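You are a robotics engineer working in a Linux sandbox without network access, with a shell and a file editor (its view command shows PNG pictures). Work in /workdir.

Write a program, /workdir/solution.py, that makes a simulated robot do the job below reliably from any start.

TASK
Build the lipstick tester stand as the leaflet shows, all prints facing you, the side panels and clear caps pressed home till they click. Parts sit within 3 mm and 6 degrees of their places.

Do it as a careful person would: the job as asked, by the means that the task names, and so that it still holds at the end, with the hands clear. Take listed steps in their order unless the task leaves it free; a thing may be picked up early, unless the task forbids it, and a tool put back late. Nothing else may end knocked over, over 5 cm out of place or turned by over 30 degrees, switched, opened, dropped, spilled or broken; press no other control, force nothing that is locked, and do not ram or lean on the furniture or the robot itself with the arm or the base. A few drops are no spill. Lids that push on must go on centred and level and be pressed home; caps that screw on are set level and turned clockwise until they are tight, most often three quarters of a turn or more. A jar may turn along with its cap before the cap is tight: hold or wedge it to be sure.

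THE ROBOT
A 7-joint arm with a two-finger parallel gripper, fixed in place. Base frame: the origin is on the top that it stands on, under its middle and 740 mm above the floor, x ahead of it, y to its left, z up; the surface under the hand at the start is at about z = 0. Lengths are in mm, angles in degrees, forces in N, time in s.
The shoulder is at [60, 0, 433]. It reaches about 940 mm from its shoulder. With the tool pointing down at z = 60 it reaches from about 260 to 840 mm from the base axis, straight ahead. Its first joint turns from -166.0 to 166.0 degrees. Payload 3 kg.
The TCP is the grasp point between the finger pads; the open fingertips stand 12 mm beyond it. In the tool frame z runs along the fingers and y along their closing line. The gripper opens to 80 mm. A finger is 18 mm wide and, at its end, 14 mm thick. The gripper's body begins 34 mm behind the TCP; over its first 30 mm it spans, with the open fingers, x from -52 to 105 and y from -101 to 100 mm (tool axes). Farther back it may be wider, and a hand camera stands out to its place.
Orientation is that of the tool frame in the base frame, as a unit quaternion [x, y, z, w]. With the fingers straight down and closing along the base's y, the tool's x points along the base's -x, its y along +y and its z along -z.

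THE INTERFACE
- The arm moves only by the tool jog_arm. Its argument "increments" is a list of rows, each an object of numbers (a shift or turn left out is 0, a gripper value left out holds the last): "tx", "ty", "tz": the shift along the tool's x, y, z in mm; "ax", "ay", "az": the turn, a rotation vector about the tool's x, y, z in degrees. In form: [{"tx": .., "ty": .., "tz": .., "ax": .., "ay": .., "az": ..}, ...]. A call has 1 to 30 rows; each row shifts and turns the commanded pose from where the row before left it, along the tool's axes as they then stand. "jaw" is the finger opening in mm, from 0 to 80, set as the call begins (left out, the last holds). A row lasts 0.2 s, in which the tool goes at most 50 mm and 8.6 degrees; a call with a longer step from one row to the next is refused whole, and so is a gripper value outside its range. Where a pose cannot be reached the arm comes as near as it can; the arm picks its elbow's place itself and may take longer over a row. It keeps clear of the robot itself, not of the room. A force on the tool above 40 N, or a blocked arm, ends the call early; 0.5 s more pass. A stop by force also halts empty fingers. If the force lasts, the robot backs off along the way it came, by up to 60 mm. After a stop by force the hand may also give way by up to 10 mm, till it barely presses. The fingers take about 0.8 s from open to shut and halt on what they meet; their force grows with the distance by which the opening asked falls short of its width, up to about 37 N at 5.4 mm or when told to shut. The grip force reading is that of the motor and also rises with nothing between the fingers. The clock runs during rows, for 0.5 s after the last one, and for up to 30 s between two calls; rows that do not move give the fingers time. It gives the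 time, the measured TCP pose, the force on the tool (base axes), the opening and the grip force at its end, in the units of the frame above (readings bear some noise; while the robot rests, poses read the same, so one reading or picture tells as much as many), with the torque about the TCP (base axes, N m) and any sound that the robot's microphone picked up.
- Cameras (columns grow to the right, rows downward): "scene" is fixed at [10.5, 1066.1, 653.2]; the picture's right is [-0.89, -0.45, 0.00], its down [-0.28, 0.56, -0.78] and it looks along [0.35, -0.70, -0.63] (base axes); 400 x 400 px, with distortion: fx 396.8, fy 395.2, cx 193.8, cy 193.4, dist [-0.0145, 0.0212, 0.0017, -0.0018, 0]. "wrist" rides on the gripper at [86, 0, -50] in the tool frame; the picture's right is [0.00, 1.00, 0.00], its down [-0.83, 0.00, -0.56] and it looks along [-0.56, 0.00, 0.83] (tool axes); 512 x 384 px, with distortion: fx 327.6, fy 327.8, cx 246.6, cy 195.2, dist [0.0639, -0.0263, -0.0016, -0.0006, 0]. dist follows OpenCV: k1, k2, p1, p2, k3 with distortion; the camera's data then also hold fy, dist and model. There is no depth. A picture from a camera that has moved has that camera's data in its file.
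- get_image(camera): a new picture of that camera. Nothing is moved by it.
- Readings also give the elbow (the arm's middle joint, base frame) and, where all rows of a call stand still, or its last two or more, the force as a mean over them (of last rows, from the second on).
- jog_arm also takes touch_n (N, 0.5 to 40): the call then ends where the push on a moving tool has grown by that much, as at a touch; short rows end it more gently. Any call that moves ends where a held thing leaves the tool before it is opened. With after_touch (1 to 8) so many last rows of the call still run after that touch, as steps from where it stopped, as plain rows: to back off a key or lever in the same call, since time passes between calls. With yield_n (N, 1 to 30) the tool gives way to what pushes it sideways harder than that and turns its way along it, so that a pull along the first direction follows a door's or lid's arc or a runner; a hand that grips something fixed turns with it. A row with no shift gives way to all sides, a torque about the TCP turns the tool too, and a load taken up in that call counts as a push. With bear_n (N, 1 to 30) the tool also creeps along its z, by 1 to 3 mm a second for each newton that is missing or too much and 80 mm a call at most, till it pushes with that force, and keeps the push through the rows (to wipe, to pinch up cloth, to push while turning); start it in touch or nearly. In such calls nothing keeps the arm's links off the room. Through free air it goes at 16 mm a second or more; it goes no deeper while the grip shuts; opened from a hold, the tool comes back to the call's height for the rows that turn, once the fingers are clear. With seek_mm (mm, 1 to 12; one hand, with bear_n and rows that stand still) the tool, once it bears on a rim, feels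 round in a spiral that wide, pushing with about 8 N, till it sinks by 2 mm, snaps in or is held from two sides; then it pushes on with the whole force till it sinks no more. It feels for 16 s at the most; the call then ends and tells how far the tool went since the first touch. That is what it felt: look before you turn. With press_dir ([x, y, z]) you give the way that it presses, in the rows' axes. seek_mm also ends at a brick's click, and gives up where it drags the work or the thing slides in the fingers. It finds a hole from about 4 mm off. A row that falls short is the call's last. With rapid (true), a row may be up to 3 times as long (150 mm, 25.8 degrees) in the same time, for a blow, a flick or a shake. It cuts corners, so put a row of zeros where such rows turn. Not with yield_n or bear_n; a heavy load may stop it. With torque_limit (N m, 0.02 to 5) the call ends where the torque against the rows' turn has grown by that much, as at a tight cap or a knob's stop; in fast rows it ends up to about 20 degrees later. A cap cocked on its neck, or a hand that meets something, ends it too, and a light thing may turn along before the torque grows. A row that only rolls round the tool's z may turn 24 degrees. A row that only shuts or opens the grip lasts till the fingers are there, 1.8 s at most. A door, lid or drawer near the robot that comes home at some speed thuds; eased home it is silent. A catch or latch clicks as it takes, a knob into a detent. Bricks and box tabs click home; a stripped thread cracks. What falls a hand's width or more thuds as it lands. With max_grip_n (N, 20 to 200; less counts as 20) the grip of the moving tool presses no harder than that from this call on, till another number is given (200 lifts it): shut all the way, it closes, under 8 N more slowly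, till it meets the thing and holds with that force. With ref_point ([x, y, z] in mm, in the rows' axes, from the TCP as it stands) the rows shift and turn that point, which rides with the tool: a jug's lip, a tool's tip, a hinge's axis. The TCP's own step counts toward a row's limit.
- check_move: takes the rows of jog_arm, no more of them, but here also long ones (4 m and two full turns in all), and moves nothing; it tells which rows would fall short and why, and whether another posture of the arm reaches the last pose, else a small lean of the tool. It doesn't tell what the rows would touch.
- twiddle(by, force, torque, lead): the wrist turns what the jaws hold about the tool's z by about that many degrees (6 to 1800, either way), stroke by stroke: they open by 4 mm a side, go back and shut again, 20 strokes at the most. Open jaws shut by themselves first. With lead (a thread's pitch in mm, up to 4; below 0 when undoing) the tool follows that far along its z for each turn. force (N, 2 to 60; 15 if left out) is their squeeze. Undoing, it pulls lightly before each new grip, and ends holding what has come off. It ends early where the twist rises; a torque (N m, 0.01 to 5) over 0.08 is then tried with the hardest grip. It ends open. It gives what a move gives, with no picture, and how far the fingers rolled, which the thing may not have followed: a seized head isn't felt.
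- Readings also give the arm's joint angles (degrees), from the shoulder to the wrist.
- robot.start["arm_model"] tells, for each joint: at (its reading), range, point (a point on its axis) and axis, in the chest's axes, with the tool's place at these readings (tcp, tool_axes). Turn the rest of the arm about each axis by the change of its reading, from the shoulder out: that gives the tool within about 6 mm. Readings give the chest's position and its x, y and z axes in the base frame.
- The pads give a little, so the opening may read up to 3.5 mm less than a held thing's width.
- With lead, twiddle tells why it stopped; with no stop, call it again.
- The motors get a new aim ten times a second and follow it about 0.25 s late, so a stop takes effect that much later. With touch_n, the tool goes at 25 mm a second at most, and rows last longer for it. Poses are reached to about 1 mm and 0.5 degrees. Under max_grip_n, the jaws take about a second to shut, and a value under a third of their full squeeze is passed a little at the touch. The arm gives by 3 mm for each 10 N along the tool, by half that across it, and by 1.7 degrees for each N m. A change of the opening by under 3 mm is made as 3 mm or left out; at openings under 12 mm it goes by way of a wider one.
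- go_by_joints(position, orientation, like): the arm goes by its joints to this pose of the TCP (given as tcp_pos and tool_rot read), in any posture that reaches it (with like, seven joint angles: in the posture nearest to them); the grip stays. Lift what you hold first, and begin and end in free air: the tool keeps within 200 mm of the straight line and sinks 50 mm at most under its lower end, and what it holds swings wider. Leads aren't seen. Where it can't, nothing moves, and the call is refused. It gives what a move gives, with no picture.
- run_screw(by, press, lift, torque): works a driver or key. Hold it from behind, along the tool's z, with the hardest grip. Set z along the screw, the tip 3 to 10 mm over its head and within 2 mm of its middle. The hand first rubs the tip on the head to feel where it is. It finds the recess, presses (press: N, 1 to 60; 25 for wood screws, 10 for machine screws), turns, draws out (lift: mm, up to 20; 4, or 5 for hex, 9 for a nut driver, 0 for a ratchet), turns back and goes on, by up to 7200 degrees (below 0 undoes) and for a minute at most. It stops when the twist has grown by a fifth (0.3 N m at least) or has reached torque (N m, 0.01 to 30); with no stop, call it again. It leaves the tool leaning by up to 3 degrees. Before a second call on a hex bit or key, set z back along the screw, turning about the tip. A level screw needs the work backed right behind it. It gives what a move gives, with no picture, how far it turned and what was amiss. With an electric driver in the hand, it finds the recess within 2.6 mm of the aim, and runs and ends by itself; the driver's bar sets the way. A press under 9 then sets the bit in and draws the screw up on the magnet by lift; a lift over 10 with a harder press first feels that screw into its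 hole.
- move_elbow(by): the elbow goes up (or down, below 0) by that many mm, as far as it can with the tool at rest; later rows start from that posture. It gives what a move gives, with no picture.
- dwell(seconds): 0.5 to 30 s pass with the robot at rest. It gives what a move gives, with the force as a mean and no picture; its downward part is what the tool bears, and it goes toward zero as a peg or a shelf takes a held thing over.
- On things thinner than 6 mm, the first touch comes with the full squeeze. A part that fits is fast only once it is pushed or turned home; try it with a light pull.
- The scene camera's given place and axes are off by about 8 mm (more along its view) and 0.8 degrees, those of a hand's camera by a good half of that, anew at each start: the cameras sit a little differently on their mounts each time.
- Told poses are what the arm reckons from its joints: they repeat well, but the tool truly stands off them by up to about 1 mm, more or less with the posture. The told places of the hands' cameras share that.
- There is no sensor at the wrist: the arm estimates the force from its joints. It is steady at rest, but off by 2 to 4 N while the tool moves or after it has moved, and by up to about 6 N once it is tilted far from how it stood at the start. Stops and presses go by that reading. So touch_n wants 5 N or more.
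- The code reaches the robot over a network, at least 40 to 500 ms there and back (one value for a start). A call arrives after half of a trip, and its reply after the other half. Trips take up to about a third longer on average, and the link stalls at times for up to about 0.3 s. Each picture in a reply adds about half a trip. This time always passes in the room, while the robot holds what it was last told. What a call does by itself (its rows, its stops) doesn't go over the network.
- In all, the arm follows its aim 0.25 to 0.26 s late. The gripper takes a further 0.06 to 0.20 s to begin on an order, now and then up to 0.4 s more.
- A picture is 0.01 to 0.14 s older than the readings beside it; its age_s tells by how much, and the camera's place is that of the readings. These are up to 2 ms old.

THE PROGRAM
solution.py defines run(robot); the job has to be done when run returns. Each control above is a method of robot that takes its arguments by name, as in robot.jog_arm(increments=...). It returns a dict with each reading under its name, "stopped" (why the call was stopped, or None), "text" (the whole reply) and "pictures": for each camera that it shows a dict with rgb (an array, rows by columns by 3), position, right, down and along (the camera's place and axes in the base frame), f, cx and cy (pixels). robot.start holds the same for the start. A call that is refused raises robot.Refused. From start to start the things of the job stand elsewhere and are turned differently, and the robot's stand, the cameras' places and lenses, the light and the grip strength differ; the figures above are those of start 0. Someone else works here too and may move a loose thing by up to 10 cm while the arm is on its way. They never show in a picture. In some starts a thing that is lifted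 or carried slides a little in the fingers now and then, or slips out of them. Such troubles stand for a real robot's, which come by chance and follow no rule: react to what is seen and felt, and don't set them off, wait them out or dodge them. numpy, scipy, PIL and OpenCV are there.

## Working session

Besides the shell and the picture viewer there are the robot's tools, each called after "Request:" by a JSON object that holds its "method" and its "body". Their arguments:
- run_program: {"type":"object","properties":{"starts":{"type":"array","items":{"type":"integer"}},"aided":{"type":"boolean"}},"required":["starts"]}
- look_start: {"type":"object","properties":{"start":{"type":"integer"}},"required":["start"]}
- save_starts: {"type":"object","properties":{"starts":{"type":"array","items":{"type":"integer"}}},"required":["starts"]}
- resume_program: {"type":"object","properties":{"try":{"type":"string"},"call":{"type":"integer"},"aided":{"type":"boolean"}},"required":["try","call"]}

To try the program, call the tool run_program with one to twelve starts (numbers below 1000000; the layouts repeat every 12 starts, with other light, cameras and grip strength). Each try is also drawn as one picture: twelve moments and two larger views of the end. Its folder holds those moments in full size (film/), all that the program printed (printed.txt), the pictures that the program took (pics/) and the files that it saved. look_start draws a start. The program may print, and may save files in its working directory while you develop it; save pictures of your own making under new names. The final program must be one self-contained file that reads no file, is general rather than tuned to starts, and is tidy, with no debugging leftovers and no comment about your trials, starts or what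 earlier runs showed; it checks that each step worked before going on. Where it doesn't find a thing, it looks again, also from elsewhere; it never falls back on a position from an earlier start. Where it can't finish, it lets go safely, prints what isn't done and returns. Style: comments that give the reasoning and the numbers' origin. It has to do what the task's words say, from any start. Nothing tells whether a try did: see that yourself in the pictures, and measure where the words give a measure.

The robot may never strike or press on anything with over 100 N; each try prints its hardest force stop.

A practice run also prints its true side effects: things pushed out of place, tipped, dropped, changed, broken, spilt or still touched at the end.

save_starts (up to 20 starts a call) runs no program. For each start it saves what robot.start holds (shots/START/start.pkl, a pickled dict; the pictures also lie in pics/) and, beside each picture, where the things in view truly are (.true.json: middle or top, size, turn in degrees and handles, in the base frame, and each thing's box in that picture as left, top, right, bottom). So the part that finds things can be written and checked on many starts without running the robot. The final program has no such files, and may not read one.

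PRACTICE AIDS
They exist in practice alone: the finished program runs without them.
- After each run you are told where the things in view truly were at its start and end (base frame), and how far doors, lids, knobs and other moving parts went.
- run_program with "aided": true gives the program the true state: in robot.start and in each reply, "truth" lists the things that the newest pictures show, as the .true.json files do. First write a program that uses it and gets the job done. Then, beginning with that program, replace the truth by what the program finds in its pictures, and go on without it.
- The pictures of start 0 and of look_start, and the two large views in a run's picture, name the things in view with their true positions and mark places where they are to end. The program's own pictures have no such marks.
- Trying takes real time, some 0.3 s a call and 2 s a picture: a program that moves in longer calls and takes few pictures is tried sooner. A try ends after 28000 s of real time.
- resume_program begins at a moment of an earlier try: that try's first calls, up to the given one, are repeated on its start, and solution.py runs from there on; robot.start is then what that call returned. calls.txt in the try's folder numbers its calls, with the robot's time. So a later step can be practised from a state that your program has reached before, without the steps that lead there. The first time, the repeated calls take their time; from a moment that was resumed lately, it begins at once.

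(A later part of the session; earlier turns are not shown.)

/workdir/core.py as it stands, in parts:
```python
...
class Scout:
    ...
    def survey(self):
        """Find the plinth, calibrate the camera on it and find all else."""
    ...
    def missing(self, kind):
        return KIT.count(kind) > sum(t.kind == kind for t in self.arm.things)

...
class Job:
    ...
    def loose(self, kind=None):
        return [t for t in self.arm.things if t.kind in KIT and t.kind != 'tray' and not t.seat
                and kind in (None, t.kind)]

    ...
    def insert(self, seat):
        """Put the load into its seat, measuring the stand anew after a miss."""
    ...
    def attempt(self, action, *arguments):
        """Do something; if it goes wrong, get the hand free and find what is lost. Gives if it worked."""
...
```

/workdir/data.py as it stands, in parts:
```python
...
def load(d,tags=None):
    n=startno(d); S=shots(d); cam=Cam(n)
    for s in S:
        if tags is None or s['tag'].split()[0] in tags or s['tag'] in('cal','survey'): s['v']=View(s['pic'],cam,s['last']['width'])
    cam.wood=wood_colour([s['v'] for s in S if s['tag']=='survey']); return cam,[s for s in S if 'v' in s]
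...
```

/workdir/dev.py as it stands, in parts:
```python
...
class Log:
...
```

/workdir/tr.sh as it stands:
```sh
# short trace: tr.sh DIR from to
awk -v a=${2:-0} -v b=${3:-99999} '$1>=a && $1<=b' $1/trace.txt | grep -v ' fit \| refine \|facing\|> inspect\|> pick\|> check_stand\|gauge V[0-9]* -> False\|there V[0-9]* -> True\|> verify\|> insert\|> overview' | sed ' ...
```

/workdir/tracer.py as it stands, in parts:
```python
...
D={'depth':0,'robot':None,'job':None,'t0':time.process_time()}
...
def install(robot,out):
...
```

```bash
cd /workdir; ls runs | tail -5; ls runs/026_start0; ls v | head -50; sed -n 1,60p data.py
```

```text
024_start0
025_start0
025_start1
026_start0
026_start1
calls.txt
film
film.png
log.pkl
pics
printed.txt
refused.txt
solution.py
states.pkl
trace.txt
a.png
b.png
c.png
d.png
l0.png
l1.png
l2.png
ov.png
s14.png
s17.png
scenes0.png
scenes1.png
wrists.png
from core import *; from dev import *; import glob,os
np.set_printoptions(suppress=True,linewidth=200,precision=2)
RUNS=sorted(glob.glob('/workdir/runs/017_*')+glob.glob('/workdir/runs/020_*'),key=lambda d:int(d.split('start')[1]))
def shots(d):
    out=[]
    for n,name,k,r,tag in readlog(d):
        if 'width' in r: last=r
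        if name=='get_image': out.append(dict(n=n,tag=tag,pic=r['pictures']['wrist'],truth=r.get('truth',[]),last=last))
    return out
def startno(d): return int(d.split('start')[1])
class Cam:
    def __init__(s,n): s.in_tool,s.slant=pickle.load(open('/workdir/calib.pkl','rb'))[n]
def ortho(v,pose,xr,yr,s):
    g=np.stack(np.meshgrid(np.arange(xr[0],xr[1],1/s),np.arange(yr[1],yr[0],-1/s),[0]),-1)[:,:,0]
    return sample(v.rgb,v.project(apply(pose,g))).clip(0,255).astype(np.uint8)[:,:,::-1].copy()
def load(d,tags=None):
    n=startno(d); S=shots(d); cam=Cam(n)
    for s in S:
        if tags is None or s['tag'].split()[0] in tags or s['tag'] in('cal','survey'): s['v']=View(s['pic'],cam,s['last']['width'])
    cam.wood=wood_colour([s['v'] for s in S if s['tag']=='survey']); return cam,[s for s in S if 'v' in s]
def things_of(s): return [Thing(kind_of(t),truth_pose(t)) for t in s['truth'] if kind_of(t) in SHAPES]
def draw(v,things,others=(),col=(0,255,0)):
    im=np.ascontiguousarray(v.rgb[:,:,::-1].astype(np.uint8))
    for t in things:
        if t.coloured:
            for u in outline(t,v,list(others))[1]: im[int(round(u[1])),int(round(u[0]))]=col
    return im
```

```bash
cd /workdir && sh tr.sh runs/026_start0 300 9999 170 | tail -90
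```

```text
 352 643 190 > mount seat:cap(-82,16)
 361 657 194 plan cap(153.1 398.7 10.4 top>171 t90) (397.9 429.5 110.0 y-89.9) 55 [violet(397.9 429.5 74.5 y-89.9)] 9 -> [grasp(-3 0 22 lean90 c3.0) stance(c0.0 o56.0) (2
 370 672 195 > set_down (21.2 504.4 10.3 top>90 t90)
 375 683 197 feel_in (21.2 526.4 13.7 y180.0 t180.0) 0.00 -> [-0.20 False]
 379 687 197 plan cap(20.4 505.3 10.3 top>90 t90) (397.9 429.5 110.0 y-89.9) 55 [violet(397.9 429.5 74.5 y-89.9)] 25 -> [grasp(-6 0 28 lean45 c1.0) stance(c0.0 o32.7) (39
 396 718 201 feel_in (402.1 433.7 138.0 top>-135 t135) 21 -> [1.70 True]
 398 721 201 > press cap(397.9 429.5 110.0 y-89.9)
 406 737 204 > mount seat:cap(-28,16)
 414 748 209 plan cap(254.5 487.3 10.4 top>163 t90) (398.0 375.5 110.0 y-89.9) 55 [cocoa(398.0 375.5 74.5 y-89.9)] 9 -> [grasp(-3 0 22 lean90 c2.0) stance(c1.7 o32.7) (51
 422 762 210 > set_down (51.5 344.4 10.3 top>90 t90)
 427 775 212 feel_in (51.5 366.4 13.7 y-90.0 t180.0) 0.00 -> [0.30 False]
 432 781 214 plan cap(55.2 344.5 10.3 top>91 t90) (398.0 375.5 110.0 y-89.9) 55 [cocoa(398.0 375.5 74.5 y-89.9)] 25 -> [grasp(-6 0 28 lean50 c1.1) stance(c0.0 o32.7) (398
 448 809 218 feel_in (404.2 375.5 138.0 top>-180 t130) 21 -> [2.20 True]
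 450 812 218 > press cap(398.0 375.5 110.0 y-89.9)
 459 829 221 > mount seat:cap(26,16)
 463 834 224 plan cap(256.3 469.2 10.4 top>43 t90) (398.1 321.5 110.0 y-89.9) 55 [sand(398.1 321.5 74.5 y-89.9)] 9 -> [grasp(-3 0 22 lean90 c3.0) stance(c1.9 o56.0) (21.5
 475 857 227 > set_down (21.5 344.4 10.3 top>90 t90)
 478 867 229 feel_in (21.5 366.4 13.7 y180.0 t180.0) 0.00 -> [0.40 False]
 484 874 231 plan cap(22.0 344.1 10.3 top>90 t90) (398.1 321.5 110.0 y-89.9) 55 [sand(398.1 321.5 74.5 y-89.9)] 25 -> [grasp(-6 0 28 lean45 c1.0) stance(c0.0 o32.7) (398.
 501 906 235 feel_in (403.9 320.0 138.0 top>165 t135) 21 -> [1.60 True]
 503 908 235 > press cap(398.1 321.5 110.0 y-89.9)
 510 924 237 > mount seat:cap(-82,-40)
 513 927 238 ! plan NoWay no grasp of the cap has room
 513 927 238 ! mount NoWay no grasp of the cap has room
 513 927 238 > mount seat:cap(-28,-40)
 523 942 242 ! plan NoWay no grasp of the cap has room
 523 942 242 ! mount NoWay no grasp of the cap has room
 523 942 242 > mount seat:cap(26,-40)
 532 957 244 ! plan NoWay no grasp of the cap has room
 532 957 244 ! mount NoWay no grasp of the cap has room
 532 957 244 > mount seat:cap(-82,-40)
 536 963 246 ! plan NoWay no grasp of the cap has room
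 536 963 246 > make_room cap(473.2 423.3 10.4 top>-70 t90)
 536 963 246 ! mount NoWay no grasp of the cap has room
 536 963 246 > mount seat:cap(-28,-40)
 539 966 246 ! plan NoWay no grasp of the cap has room
 539 966 246 > make_room cap(554.0 579.4 10.3 top>-162 t90)
 539 966 246 ! mount NoWay no grasp of the cap has room
 539 966 246 > mount seat:cap(26,-40)
 541 969 247 ! plan NoWay no grasp of the cap has room
 541 969 247 > make_room cap(340.4 710.1 10.3 top>1 t90)
 541 969 247 ! mount NoWay no grasp of the cap has room
 541 969 247 > mount seat:cap(-82,-40)
 544 973 248 ! plan NoWay no grasp of the cap has room
 544 973 248 > make_room cap(473.7 424.9 10.4 top>-70 t90)
 544 973 248 ! mount NoWay no grasp of the cap has room
 544 973 248 > mount seat:cap(-28,-40)
 546 976 249 ! plan NoWay no grasp of the cap has room
 546 976 249 > make_room cap(554.4 580.3 10.3 top>-162 t90)
 546 976 249 ! mount NoWay no grasp of the cap has room
 546 976 249 > mount seat:cap(26,-40)
 548 978 249 ! plan NoWay no grasp of the cap has room
 548 978 249 > make_room cap(340.5 710.9 10.3 top>2 t90)
 548 978 249 ! mount NoWay no grasp of the cap has room
 548 978 249 > mount seat:cap(-82,-40)
 552 985 251 ! plan NoWay no grasp of the cap has room
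 552 985 251 > make_room cap(476.1 423.8 10.4 top>-71 t90)
 552 985 251 ! mount NoWay no grasp of the cap has room
 552 985 251 > mount seat:cap(-28,-40)
 555 989 252 ! plan NoWay no grasp of the cap has room
 555 989 252 > make_room cap(555.4 579.5 10.3 top>-161 t90)
 555 989 252 ! mount NoWay no grasp of the cap has room
 555 989 252 > mount seat:cap(26,-40)
 557 992 253 ! plan NoWay no grasp of the cap has room
 557 992 253 > make_room cap(342.2 709.7 10.3 top>1 t90)
 557 992 253 ! mount NoWay no grasp of the cap has room
 557 992 253 > mount seat:cap(-82,-40)
 560 996 254 ! plan NoWay no grasp of the cap has room
 560 996 254 > make_room cap(475.8 423.3 10.4 top>-71 t90)
 560 996 254 ! mount NoWay no grasp of the cap has room
 560 996 254 > mount seat:cap(-28,-40)
 562 998 255 ! plan NoWay no grasp of the cap has room
 562 998 255 > make_room cap(556.1 579.4 10.3 top>-162 t90)
 562 998 255 ! mount NoWay no grasp of the cap has room
 562 998 255 > mount seat:cap(26,-40)
 564 1001 255 ! plan NoWay no grasp of the cap has room
 564 1001 255 > make_room cap(342.5 710.5 10.3 top>2 t90)
 564 1001 255 ! mount NoWay no grasp of the cap has room
 564 1001 255 > mount seat:cap(-82,-40)
 567 1004 256 ! plan NoWay no grasp of the cap has room
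 567 1004 256 > make_room cap(475.8 423.4 10.4 top>-71 t90)
 567 1004 256 ! mount NoWay no grasp of the cap has room
 567 1004 256 > mount seat:cap(-28,-40)
 569 1007 256 ! plan NoWay no grasp of the cap has room
 569 1007 256 > make_room cap(555.9 579.4 10.3 top>-162 t90)
 569 1007 256 ! mount NoWay no grasp of the cap has room
 569 1007 256 > mount seat:cap(26,-40)
 571 1010 257 ! plan NoWay no grasp of the cap has room
 571 1010 257 > make_room cap(342.4 709.9 10.3 top>1 t90)
 571 1010 257 ! mount NoWay no grasp of the cap has room
```

View /workdir/runs/026_start0/film.png

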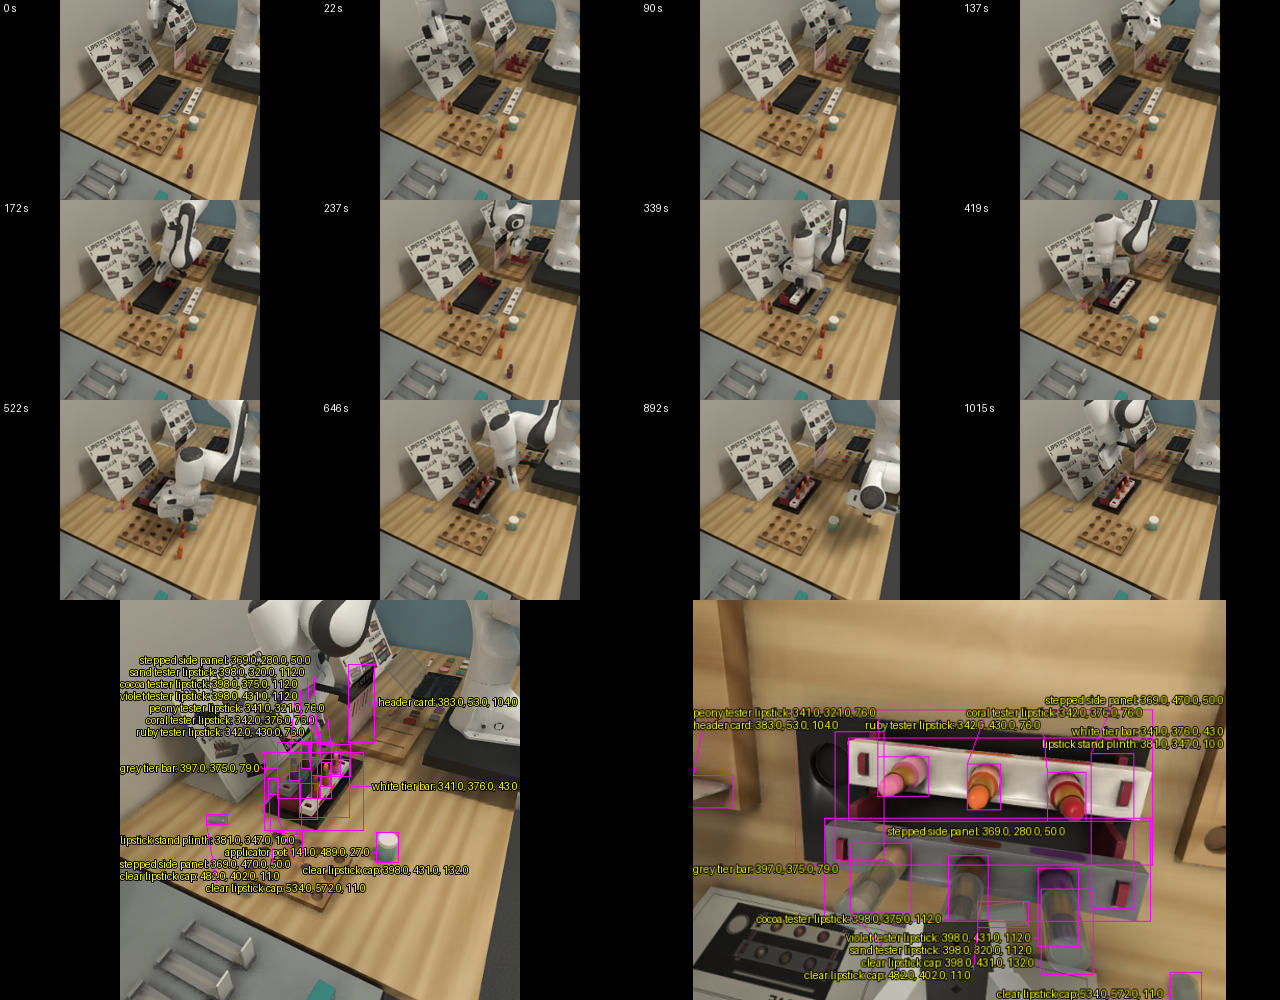

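```bash
cd /workdir && cat dev.py; ls shots/0 shots/0/pics; python -c "
import json
for t in json.load(open('shots/0/pics/000_scene.true.json')): print(t)
" | cut -c1-250; python -c "
import pickle
c=pickle.load(open('caps.pkl','rb')); print(type(c), list(c)[:3] if isinstance(c,dict) else c[:2])
print(c[list(c)[0]] if isinstance(c,dict) else '')"|cut -c1-1500
```

```text
# development helpers: logging proxy and truth
import pickle,time,json
class Log:
    def __init__(s,robot,verbose=True):
        s._r=robot; s.start=robot.start; s.Refused=robot.Refused; s.n=0; s.verbose=verbose; s.last=robot.start; s.f=open('log.pkl','wb'); s.t0=time.time(); s.tag=''; s.err=open('refused.txt','w',buffering=1)
        pickle.dump((0,'start',{},robot.start,''),s.f)
    def __getattr__(s,name):
        def call(**k):
            try: r=getattr(s._r,name)(**k)
            except s.Refused as e:
                print('REFUSED',name,s.last['tcp_pos'],s.last['joint angles'],{a:[round(x,1) for x in b] for a,b in k.items() if a in('position','like')},e,file=s.err); s.n+=1; pickle.dump((s.n,name,k,{'refused':str(e)},s.tag),s.f); raise
            s.n+=1; pickle.dump((s.n,name,k,r,s.tag),s.f); s.f.flush()
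            if 'tcp_pos' in r: s.last=r
            if 'leant' in r['text']: print('LEANT',s.n,[a for a in r if 'leant' in a])
            if r.get('truth'): s.truth=r['truth']
            return r
        return call
def readlog(d):
    out=[]
    with open(d+'/log.pkl','rb') as f:
        while True:
            try: out.append(pickle.load(f))
            except Exception: return out
KIND={'lipstick stand plinth':'plinth','white tier bar':'white','grey tier bar':'grey','header card':'card','applicator pot':'pot','stepped side panel':'panel','clear lipstick cap':'cap','lipstick rack':'tray'}
def kind_of(t): return KIND.get(t['name'],t['name'].split()[0])
def truth_pose(t):
    from core import shift,turn
    c=t['centre']
    if t['tilt']<20: return shift(c[0],c[1],t['foot_top_z'][0])@turn('z',t['yaw'])
    return shift(*c)@turn('z',t['yaw'])@turn('y',t['tilt'])@shift(z=-t['size'][2]/2)
def start_truth(n):
    T={}
    for c in('scene','wrist'):
        for t in json.load(open(f'/workdir/shots/{n%12}/pics/000_{c}.true.json'))['things']: T[(t['name'],tuple(t['centre']))]=t
    return list(T.values())
shots/0:
pics
start.pkl

shots/0/pics:
000_scene.json
000_scene.png
000_scene.true.json
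000_wrist.json
000_wrist.png
000_wrist.true.json
time_s
things
<class 'list'> [{'st': 13, 'n': 133, 'eye': array([-181.12181015,  129.35629363,  126.3345504 ]), 'ez': np.float64(0.42444744044797533), 'dist': np.float64(246.5555593021899), 'up': np.False_, 'P': array([[[-19.07989696,  -4.80599613,  -5.16357733],
        [-18.907196  ,  -4.92933829,  -4.71085104],
        [-18.73449505,  -5.05268045,  -4.25812475],
        ...,
        [  1.12611453, -19.23702878,  47.80539846],
        [  1.29881549, -19.36037094,  48.25812475],
        [  1.47151644, -19.4837131 ,  48.71085104]],

       [[-18.7893023 ,  -4.39911194,  -5.16357733],
        [-18.61660135,  -4.5224541 ,  -4.71085104],
        [-18.44390039,  -4.64579626,  -4.25812475],
        ...,
        [  1.41670919, -18.83014459,  47.80539846],
        [  1.58941015, -18.95348675,  48.25812475],
        [  1.7621111 , -19.07682891,  48.71085104]],

       [[-18.49870764,  -3.99222775,  -5.16357733],
        [-18.32600669,  -4.11556991,  -4.71085104],
        [-18.15330573,  -4.23891207,  -4.25812475],
        ...,
        [  1.70730385, -18.4232604 ,  47.80539846],
        [  1.88000481, -18.54660256,  48.25812475],
        [  2.05270576, -18.66994472,  48.71085104]],

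       ...,

       [[ -2.51600137,  18.38640269,  -5.16357733],
        [ -2.34330042,  18.26306053,  -4.71085104],
        [ -2.17059947,  18.13971837,  -4.25812475],
        ...,
        [ 17.69001012,   3.95537004,  47.80539846],
        [ 17.86271107,   3.83202788,  48.25812475],
        [ 18.03541203,   3.70868572,  48.71085104]],

       [[ -2.22540671,  18.79328688,  -5.16357733],
        [ -2.05270576,  18.66994472,  -4.71085104],
        [ -1.88000481,  18.54660256,  -4.25812475],
        ...,
        [ 17.98060478,   4.36225423,  47.80539846],
        [ 18.15330573,   4.23891207,  48.25812475],
        [ 18.32600669,   4.11556991,  48.71085104]],

       [[ -1.93481205,  19.20017107,  -5.16357733],
        [ -1.7621111 ,  19.07682891,  -4.71085104],
        [ -1.58941015,  18.95348675,  -4.25812475],
        ...,
        [ 18.27119944,   4.76913842,  47.80539846],
        [ 18.44390039,   4.64579626,  48.25812475],
        [ 18.61660135,   4.5224541 ,  48.71085104]]], shape=(60, 120, 3)), 'T': array([[[ 4.0847504e-01, -1.6349439e-01,  3.0699854e-03],
        [ 4.0825582e-01, -1.6215700e-01,  3.0448777e-03],
        [ 4.0770346e-01, -1.6119133e-01,  3.0267364e-03],
        ...,
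        [ 3.1725076e-01, -1.7858349e-02,  3.3533762e-04],
        [ 3.1799290e-01, -1.7106509e-02,  3.2122160e-04],
        [ 3.1845960e-01, -1.5882190e-02,  2.9823056e-04]],

       [[ 4.0653649e-01, -1.5815493e-01,  2.9697262e-03],
        [ 4.0751430e-01, -1.5873350e-01,  2.9805936e-03],
        [ 4.0779662e-01, -1.5961677e-01,  2.9971693e-03],
        ...,
        [ 3.2192767e-01, -2.0472433e-02,  3.8442551e-04],
        [ 3.2106632e-01, -1.9013720e-02,  3.5703240e-04],
        [ 3.2076779e-01, -1.7957117e-02,  3.3718717e-04]],

       [[ 4.0653467e-01, -1.5487935e-01,  2.9082054e-03],
        [ 4.0732938e-01, -1.5606561e-01,  2.9304896e-03],
        [ 4.0771154e-01, -1.5811583e-01,  2.9689823e-03],
        ...,
        [ 3.2751933e-01, -2.2513667e-02,  4.2274978e-04],
        [ 3.2636860e-01, -2.1490978e-02,  4.0354297e-04],
        [ 3.2521537e-01, -2.0402668e-02,  3.8309456e-04]],

       ...,

       [[ 3.4720337e-01, -6.0418621e-02,  1.1344951e-03],
        [ 3.4301788e-01, -5.6768171e-02,  1.0659571e-03],
        [ 3.3895594e-01, -5.1709037e-02,  9.7096292e-04],
        ...,
        [ 3.3827472e-01, -6.6686317e-02,  1.2521899e-03],
        [ 3.3808056e-01, -6.4912274e-02,  1.2188838e-03],
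        [ 3.3846584e-01, -6.5896615e-02,  1.2373657e-03]],

       [[ 3.4639475e-01, -5.8696765e-02,  1.1021651e-03],
        [ 3.4241706e-01, -5.5420831e-02,  1.0406526e-03],
        [ 3.3960369e-01, -5.2055079e-02,  9.7745459e-04],
        ...,
        [ 3.3345032e-01, -6.8742014e-02,  1.2907833e-03],
        [ 3.3166683e-01, -6.7228988e-02,  1.2623729e-03],
        [ 3.3414960e-01, -6.8188526e-02,  1.2803895e-03]],

       [[ 3.4609693e-01, -5.5432513e-02,  1.0408704e-03],
        [ 3.4288469e-01, -5.2632377e-02,  9.8828797e-04],
        [ 3.4024721e-01, -5.0006859e-02,  9.3899010e-04],
        ...,
        [ 3.2939750e-01, -7.0898138e-02,  1.3312651e-03],
        [ 3.2793730e-01, -6.9818780e-02,  1.3109990e-03],
        [ 3.3089927e-01, -7.0042312e-02,  1.3152016e-03]]],
      shape=(60, 120, 3), dtype=float32)}, {'st': 13, 'n': 137, 'eye': array([-144.22758686,  -50.61525046,  119.59046873]), 'ez': np.float64(0.5381367280066746), 'dist': np.float64(181.4827953309382), 'up': np.False_, 'P': array([[[-10.26616554, -19.49968895,  -3.28572672],
        [-10.01227763, -19.41058949,  -2.86429794],
        [ -9.75838972, -19.32149003,  -2.44286916],
        ...,
        [ 19.43871989,  -9.07505211,  46.02144038],
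        [ 19.6926078 ,  -8.98595265,  46.44286916],
        [ 19.94649571,  -8.89685319,  46.86429794]],

       [[-10.43173584, -19.02789824,  -3.28572672],
        [-10.17784793, -18.93879878,  -2.86429794],
        [ -9.92396002, -18.84969932,  -2.44286916],
        ...,
        [ 19.27314959,  -8.6032614 ,  46.02144038],
        [ 19.5270375 ,  -8.51416194,  46.44286916],
        [ 19.78092541,  -8.42506248,  46.86429794]],

       [[-10.59730614, -18.55610753,  -3.28572672],
        [-10.34341823, -18.46700807,  -2.86429794],
        [-10.08953033, -18.37790861,  -2.44286916],
        ...,
        [ 19.10757929,  -8.13147068,  46.02144038],
        [ 19.3614672 ,  -8.04237122,  46.44286916],
        [ 19.61535511,  -7.95327176,  46.86429794]],

       ...,

       [[-19.70367272,   7.39238159,  -3.28572672],
        [-19.44978481,   7.48148105,  -2.86429794],
        [-19.1958969 ,   7.57058051,  -2.44286916],
        ...,
        [ 10.00121272,  17.81701844,  46.02144038],
        [ 10.25510063,  17.9061179 ,  46.44286916],
        [ 10.50898854,  17.99521736,  46.86429794]],

       [[-19.86924302,   7.8641723 ,  -3.28572672],
        [-19.61535511,   7.95327176,  -2.86429794],
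        [-19.3614672 ,   8.04237122,  -2.44286916],
        ...,
        [  9.83564242,  18.28880915,  46.02144038],
        [ 10.08953033,  18.37790861,  46.44286916],
        [ 10.34341823,  18.46700807,  46.86429794]],

       [[-20.03481332,   8.33596302,  -3.28572672],
        [-19.78092541,   8.42506248,  -2.86429794],
        [-19.5270375 ,   8.51416194,  -2.44286916],
        ...,
        [  9.67007211,  18.76059986,  46.02144038],
        [  9.92396002,  18.84969932,  46.44286916],
        [ 10.17784793,  18.93879878,  46.86429794]]], shape=(60, 120, 3)), 'T': array([[[ 2.95029461e-01, -6.58610314e-02,  1.23668509e-03],
        [ 2.95157999e-01, -7.00457916e-02,  1.31525949e-03],
        [ 2.92290181e-01, -9.24537778e-02, -3.72463576e-02],
        ...,
        [ 2.78368324e-01, -7.06964061e-02, -2.99212318e-02],
        [ 2.75937945e-01, -6.70928806e-02, -3.41515392e-02],
        [ 2.75608212e-01, -6.61433041e-02, -3.25390026e-02]],

       [[ 2.95006514e-01, -6.95269182e-02,  1.30553066e-03],
        [ 2.97506332e-01, -7.69164786e-02, -1.13109844e-02],
        [ 2.93875992e-01, -9.15624499e-02, -3.72315608e-02],
        ...,
        [ 2.79590309e-01, -7.39642829e-02, -2.98891645e-02],
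        [ 2.74956286e-01, -7.13845044e-02, -3.18777040e-02],
        [ 2.75890350e-01, -7.09630102e-02, -3.15820538e-02]],

       [[ 2.91989714e-01, -8.11849535e-02, -1.84272137e-02],
        [ 2.96031386e-01, -7.04282671e-02, -4.36265301e-03],
        [ 2.95262486e-01, -7.35680163e-02, -8.02729465e-03],
        ...,
        [ 2.82880187e-01, -7.35128224e-02, -1.40951192e-02],
        [ 2.80308276e-01, -7.86333680e-02, -2.80922838e-02],
        [ 2.80479312e-01, -7.73422942e-02, -3.10037248e-02]],

       ...,

       [[ 1.47946864e-01, -2.93721585e-03, -1.32539254e-02],
        [ 1.45413026e-01, -2.58889631e-03, -1.51584819e-02],
        [ 1.49635211e-01, -9.76319052e-03, -1.59711502e-02],
        ...,
        [ 1.17936656e-01,  8.79066251e-03, -1.82849891e-03],
        [ 1.19687892e-01,  8.35794862e-03, -1.96792907e-03],
        [ 1.24670804e-01,  5.67906816e-03,  5.43058559e-05]],

       [[ 1.49110422e-01, -4.30393731e-03, -1.64558589e-02],
        [ 1.42240316e-01, -4.68672533e-03, -1.71514880e-02],
        [ 1.44681528e-01, -1.01108840e-02, -1.64388455e-02],
        ...,
        [ 1.14589199e-01,  1.25916181e-02, -8.81292741e-04],
        [ 1.12085313e-01,  1.34496372e-02, -2.60522147e-03],
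        [ 1.15846701e-01,  1.22431247e-02, -2.01877556e-03]],

       [[ 1.53992981e-01, -7.57463602e-03, -1.94599535e-02],
        [ 1.41435429e-01, -6.26743957e-03, -1.75368488e-02],
        [ 1.46092311e-01, -1.18347676e-02, -1.58957504e-02],
        ...,
        [ 1.16458505e-01,  1.33853033e-02,  1.18048326e-03],
        [ 1.12755835e-01,  1.64259635e-02, -2.80601392e-03],
        [ 1.12231977e-01,  1.79762021e-02, -3.86909326e-03]]],
      shape=(60, 120, 3), dtype=float32)}]
```

```bash
cd /workdir && cat t18.py; cat solution.py; cat build.sh; grep -n "free way" runs/026_start*/trace.txt; head -c 1500 runs/026_start0/trace.txt; grep -n "> mount" runs/026_start0/trace.txt | head -3
```

```text
from ov import *
import tracer
j,L,S=world('runs/025_start0',95,98); arm=j.arm
arm.things.append(Thing(*S[95][5])); arm.things[-1].pose=shift(275.1,16.2,16)@turn('z',-91.2); arm.things[-1].margin=1
print(arm.q,arm.width,arm.held)
h=np.array([0,20,45,75,110,150,200,260.])
ab,f=arm.kin.solve(np.array([raised(arm.pose,x) for x in h]),arm.q); print(ab.round(0),f,arm.path_room(ab).round(1),arm.link_room(ab).round(1))
for t in arm.things:
    r=room_around(apply(arm.kin.forward(ab)[0],np.vstack([HAND,fingers(arm.width)])),[t])
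    if r.min()<25: print(tracer.fmt(t),t.margin,r.round(1))
print(arm.column(arm.pose,arm.q)[0])
import sys
sys.path.insert(0,'/workdir')
from tracer import run
cd /workdir; cat src/*.py > core.py
runs/026_start0/trace.txt:40:  48    90   61  ! pick NoWay there is no free way
runs/026_start0/trace.txt:41:  48    90   61 ! mount NoWay there is no free way
runs/026_start0/trace.txt:65: 106   220  104  ! insert NoWay there is no free way
runs/026_start0/trace.txt:66: 106   220  104 ! mount NoWay there is no free way
   0     0    0 > survey 
   0     0    0  > find_plinth 
   3     3    1   search plinth [V3] arr -> [plinth(388.6 329.2 -0.0 y90.0) 0.29]
   5     5    1   search plinth [V5] arr -> [plinth(384.5 347.9 -0.0 y89.8) 0.59]
   5     5    1   calibrate plinth(384.5 347.9 -0.0 y89.8) [V3 V5] -> 0.63 now plinth(382.3 344.7 -0.0 y89.7)
   5     5    1  > overview 
  24    26    5  calibrate plinth(382.3 344.7 -0.0 y-90.3) [V3 V5 V8 V12 V15 V18] -> 0.65 now plinth(381.5 346.5 -0.0 y-89.9)
  24    26    6  search leaflet [V3 V5 V8 V12 V15 V18] arr -> [leaflet(521.6 286.0 5.7 top>-2 t30) 0.74]
  24    26    7  search panel [V3 V5 V8 V12 V15 V18] arr -> [panel(277.2 95.3 16.0 y-91.4) 0.32]
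  24    26    8  search panel [V3 V5 V8 V12 V15 V18] arr -> [panel(275.4 15.5 16.0 y-91.2) 0.29]
  28    36   11  search card [V28 V3 V5 V8 V12 V15] arr -> [card(387.1 52.9 4.0 y-91.1) 0.49]
  32    43   12  search card [V28 V32 V3 V5 V8 V12] arr -> [card(386.7 53.5 4.0 y-91.0) 0.46]
  32    43   12  refine card(386.7 53.5 4.0 y-91.0) [V28 V32 V3 V5 V8 V12] -> 0.46 now card(386.9 53.4 4.0 y-91.0)
  42    58   16  calibrate plinth(381.5 346.5 -0.0 y-89.9) [V3 V5 V8 V12 V15 V18] -> 0.69 now plinth(381.5 346.7 -0.0 y-89.9)
  42    58   18  search tray [V3 V5 V8 V12 V15 V18] arr -> [tray(298.8 607.2 0.0 y180.0) 0.60]
  42    58   19  search white [V3 V5 V8 V12 V15 V18] arr -> [white(198.0 326.7 0.0 y-88.2) 0.69]
  42    58   20  search grey [V3 V5 V8 V12 V15 V18] arr -> [grey(255.2 350.2 0.0 y-90.0) 0.6332:  42    58   35 > mount seat:panel(-124,-12)
42:  48    90   61 > mount seat:panel(66,-12)
57:  88   180   73 > mount seat:panel(-124,-12)
```

```bash
cd /workdir && cat > solution.py <<'E'
import sys,pickle,traceback
sys.path.insert(0,'/workdir')
import tracer,dev,core
def run(robot):
    r=dev.Log(robot); tracer.D['states']=open('states.pkl','wb'); tracer.install(r,open('trace.txt','w'))
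    j=core.Job(r)
    try:
        j.scout.survey()
        for t in j.loose():
            if t.kind in core.FACING: j.attempt(j.scout.inspect,t)
    except Exception: traceback.print_exc(file=sys.stdout)
    st={k:v for k,v in robot.start.items()}
    pickle.dump(dict(start=st,things=[(t.kind,t.pose,t.margin,t.sure,t.askew) for t in j.arm.things],table=j.scout.table),open('world.pkl','wb'))
    print([k for k in core.KIT if j.scout.missing(k)],r.n)
E
```

```text
(no output)
```

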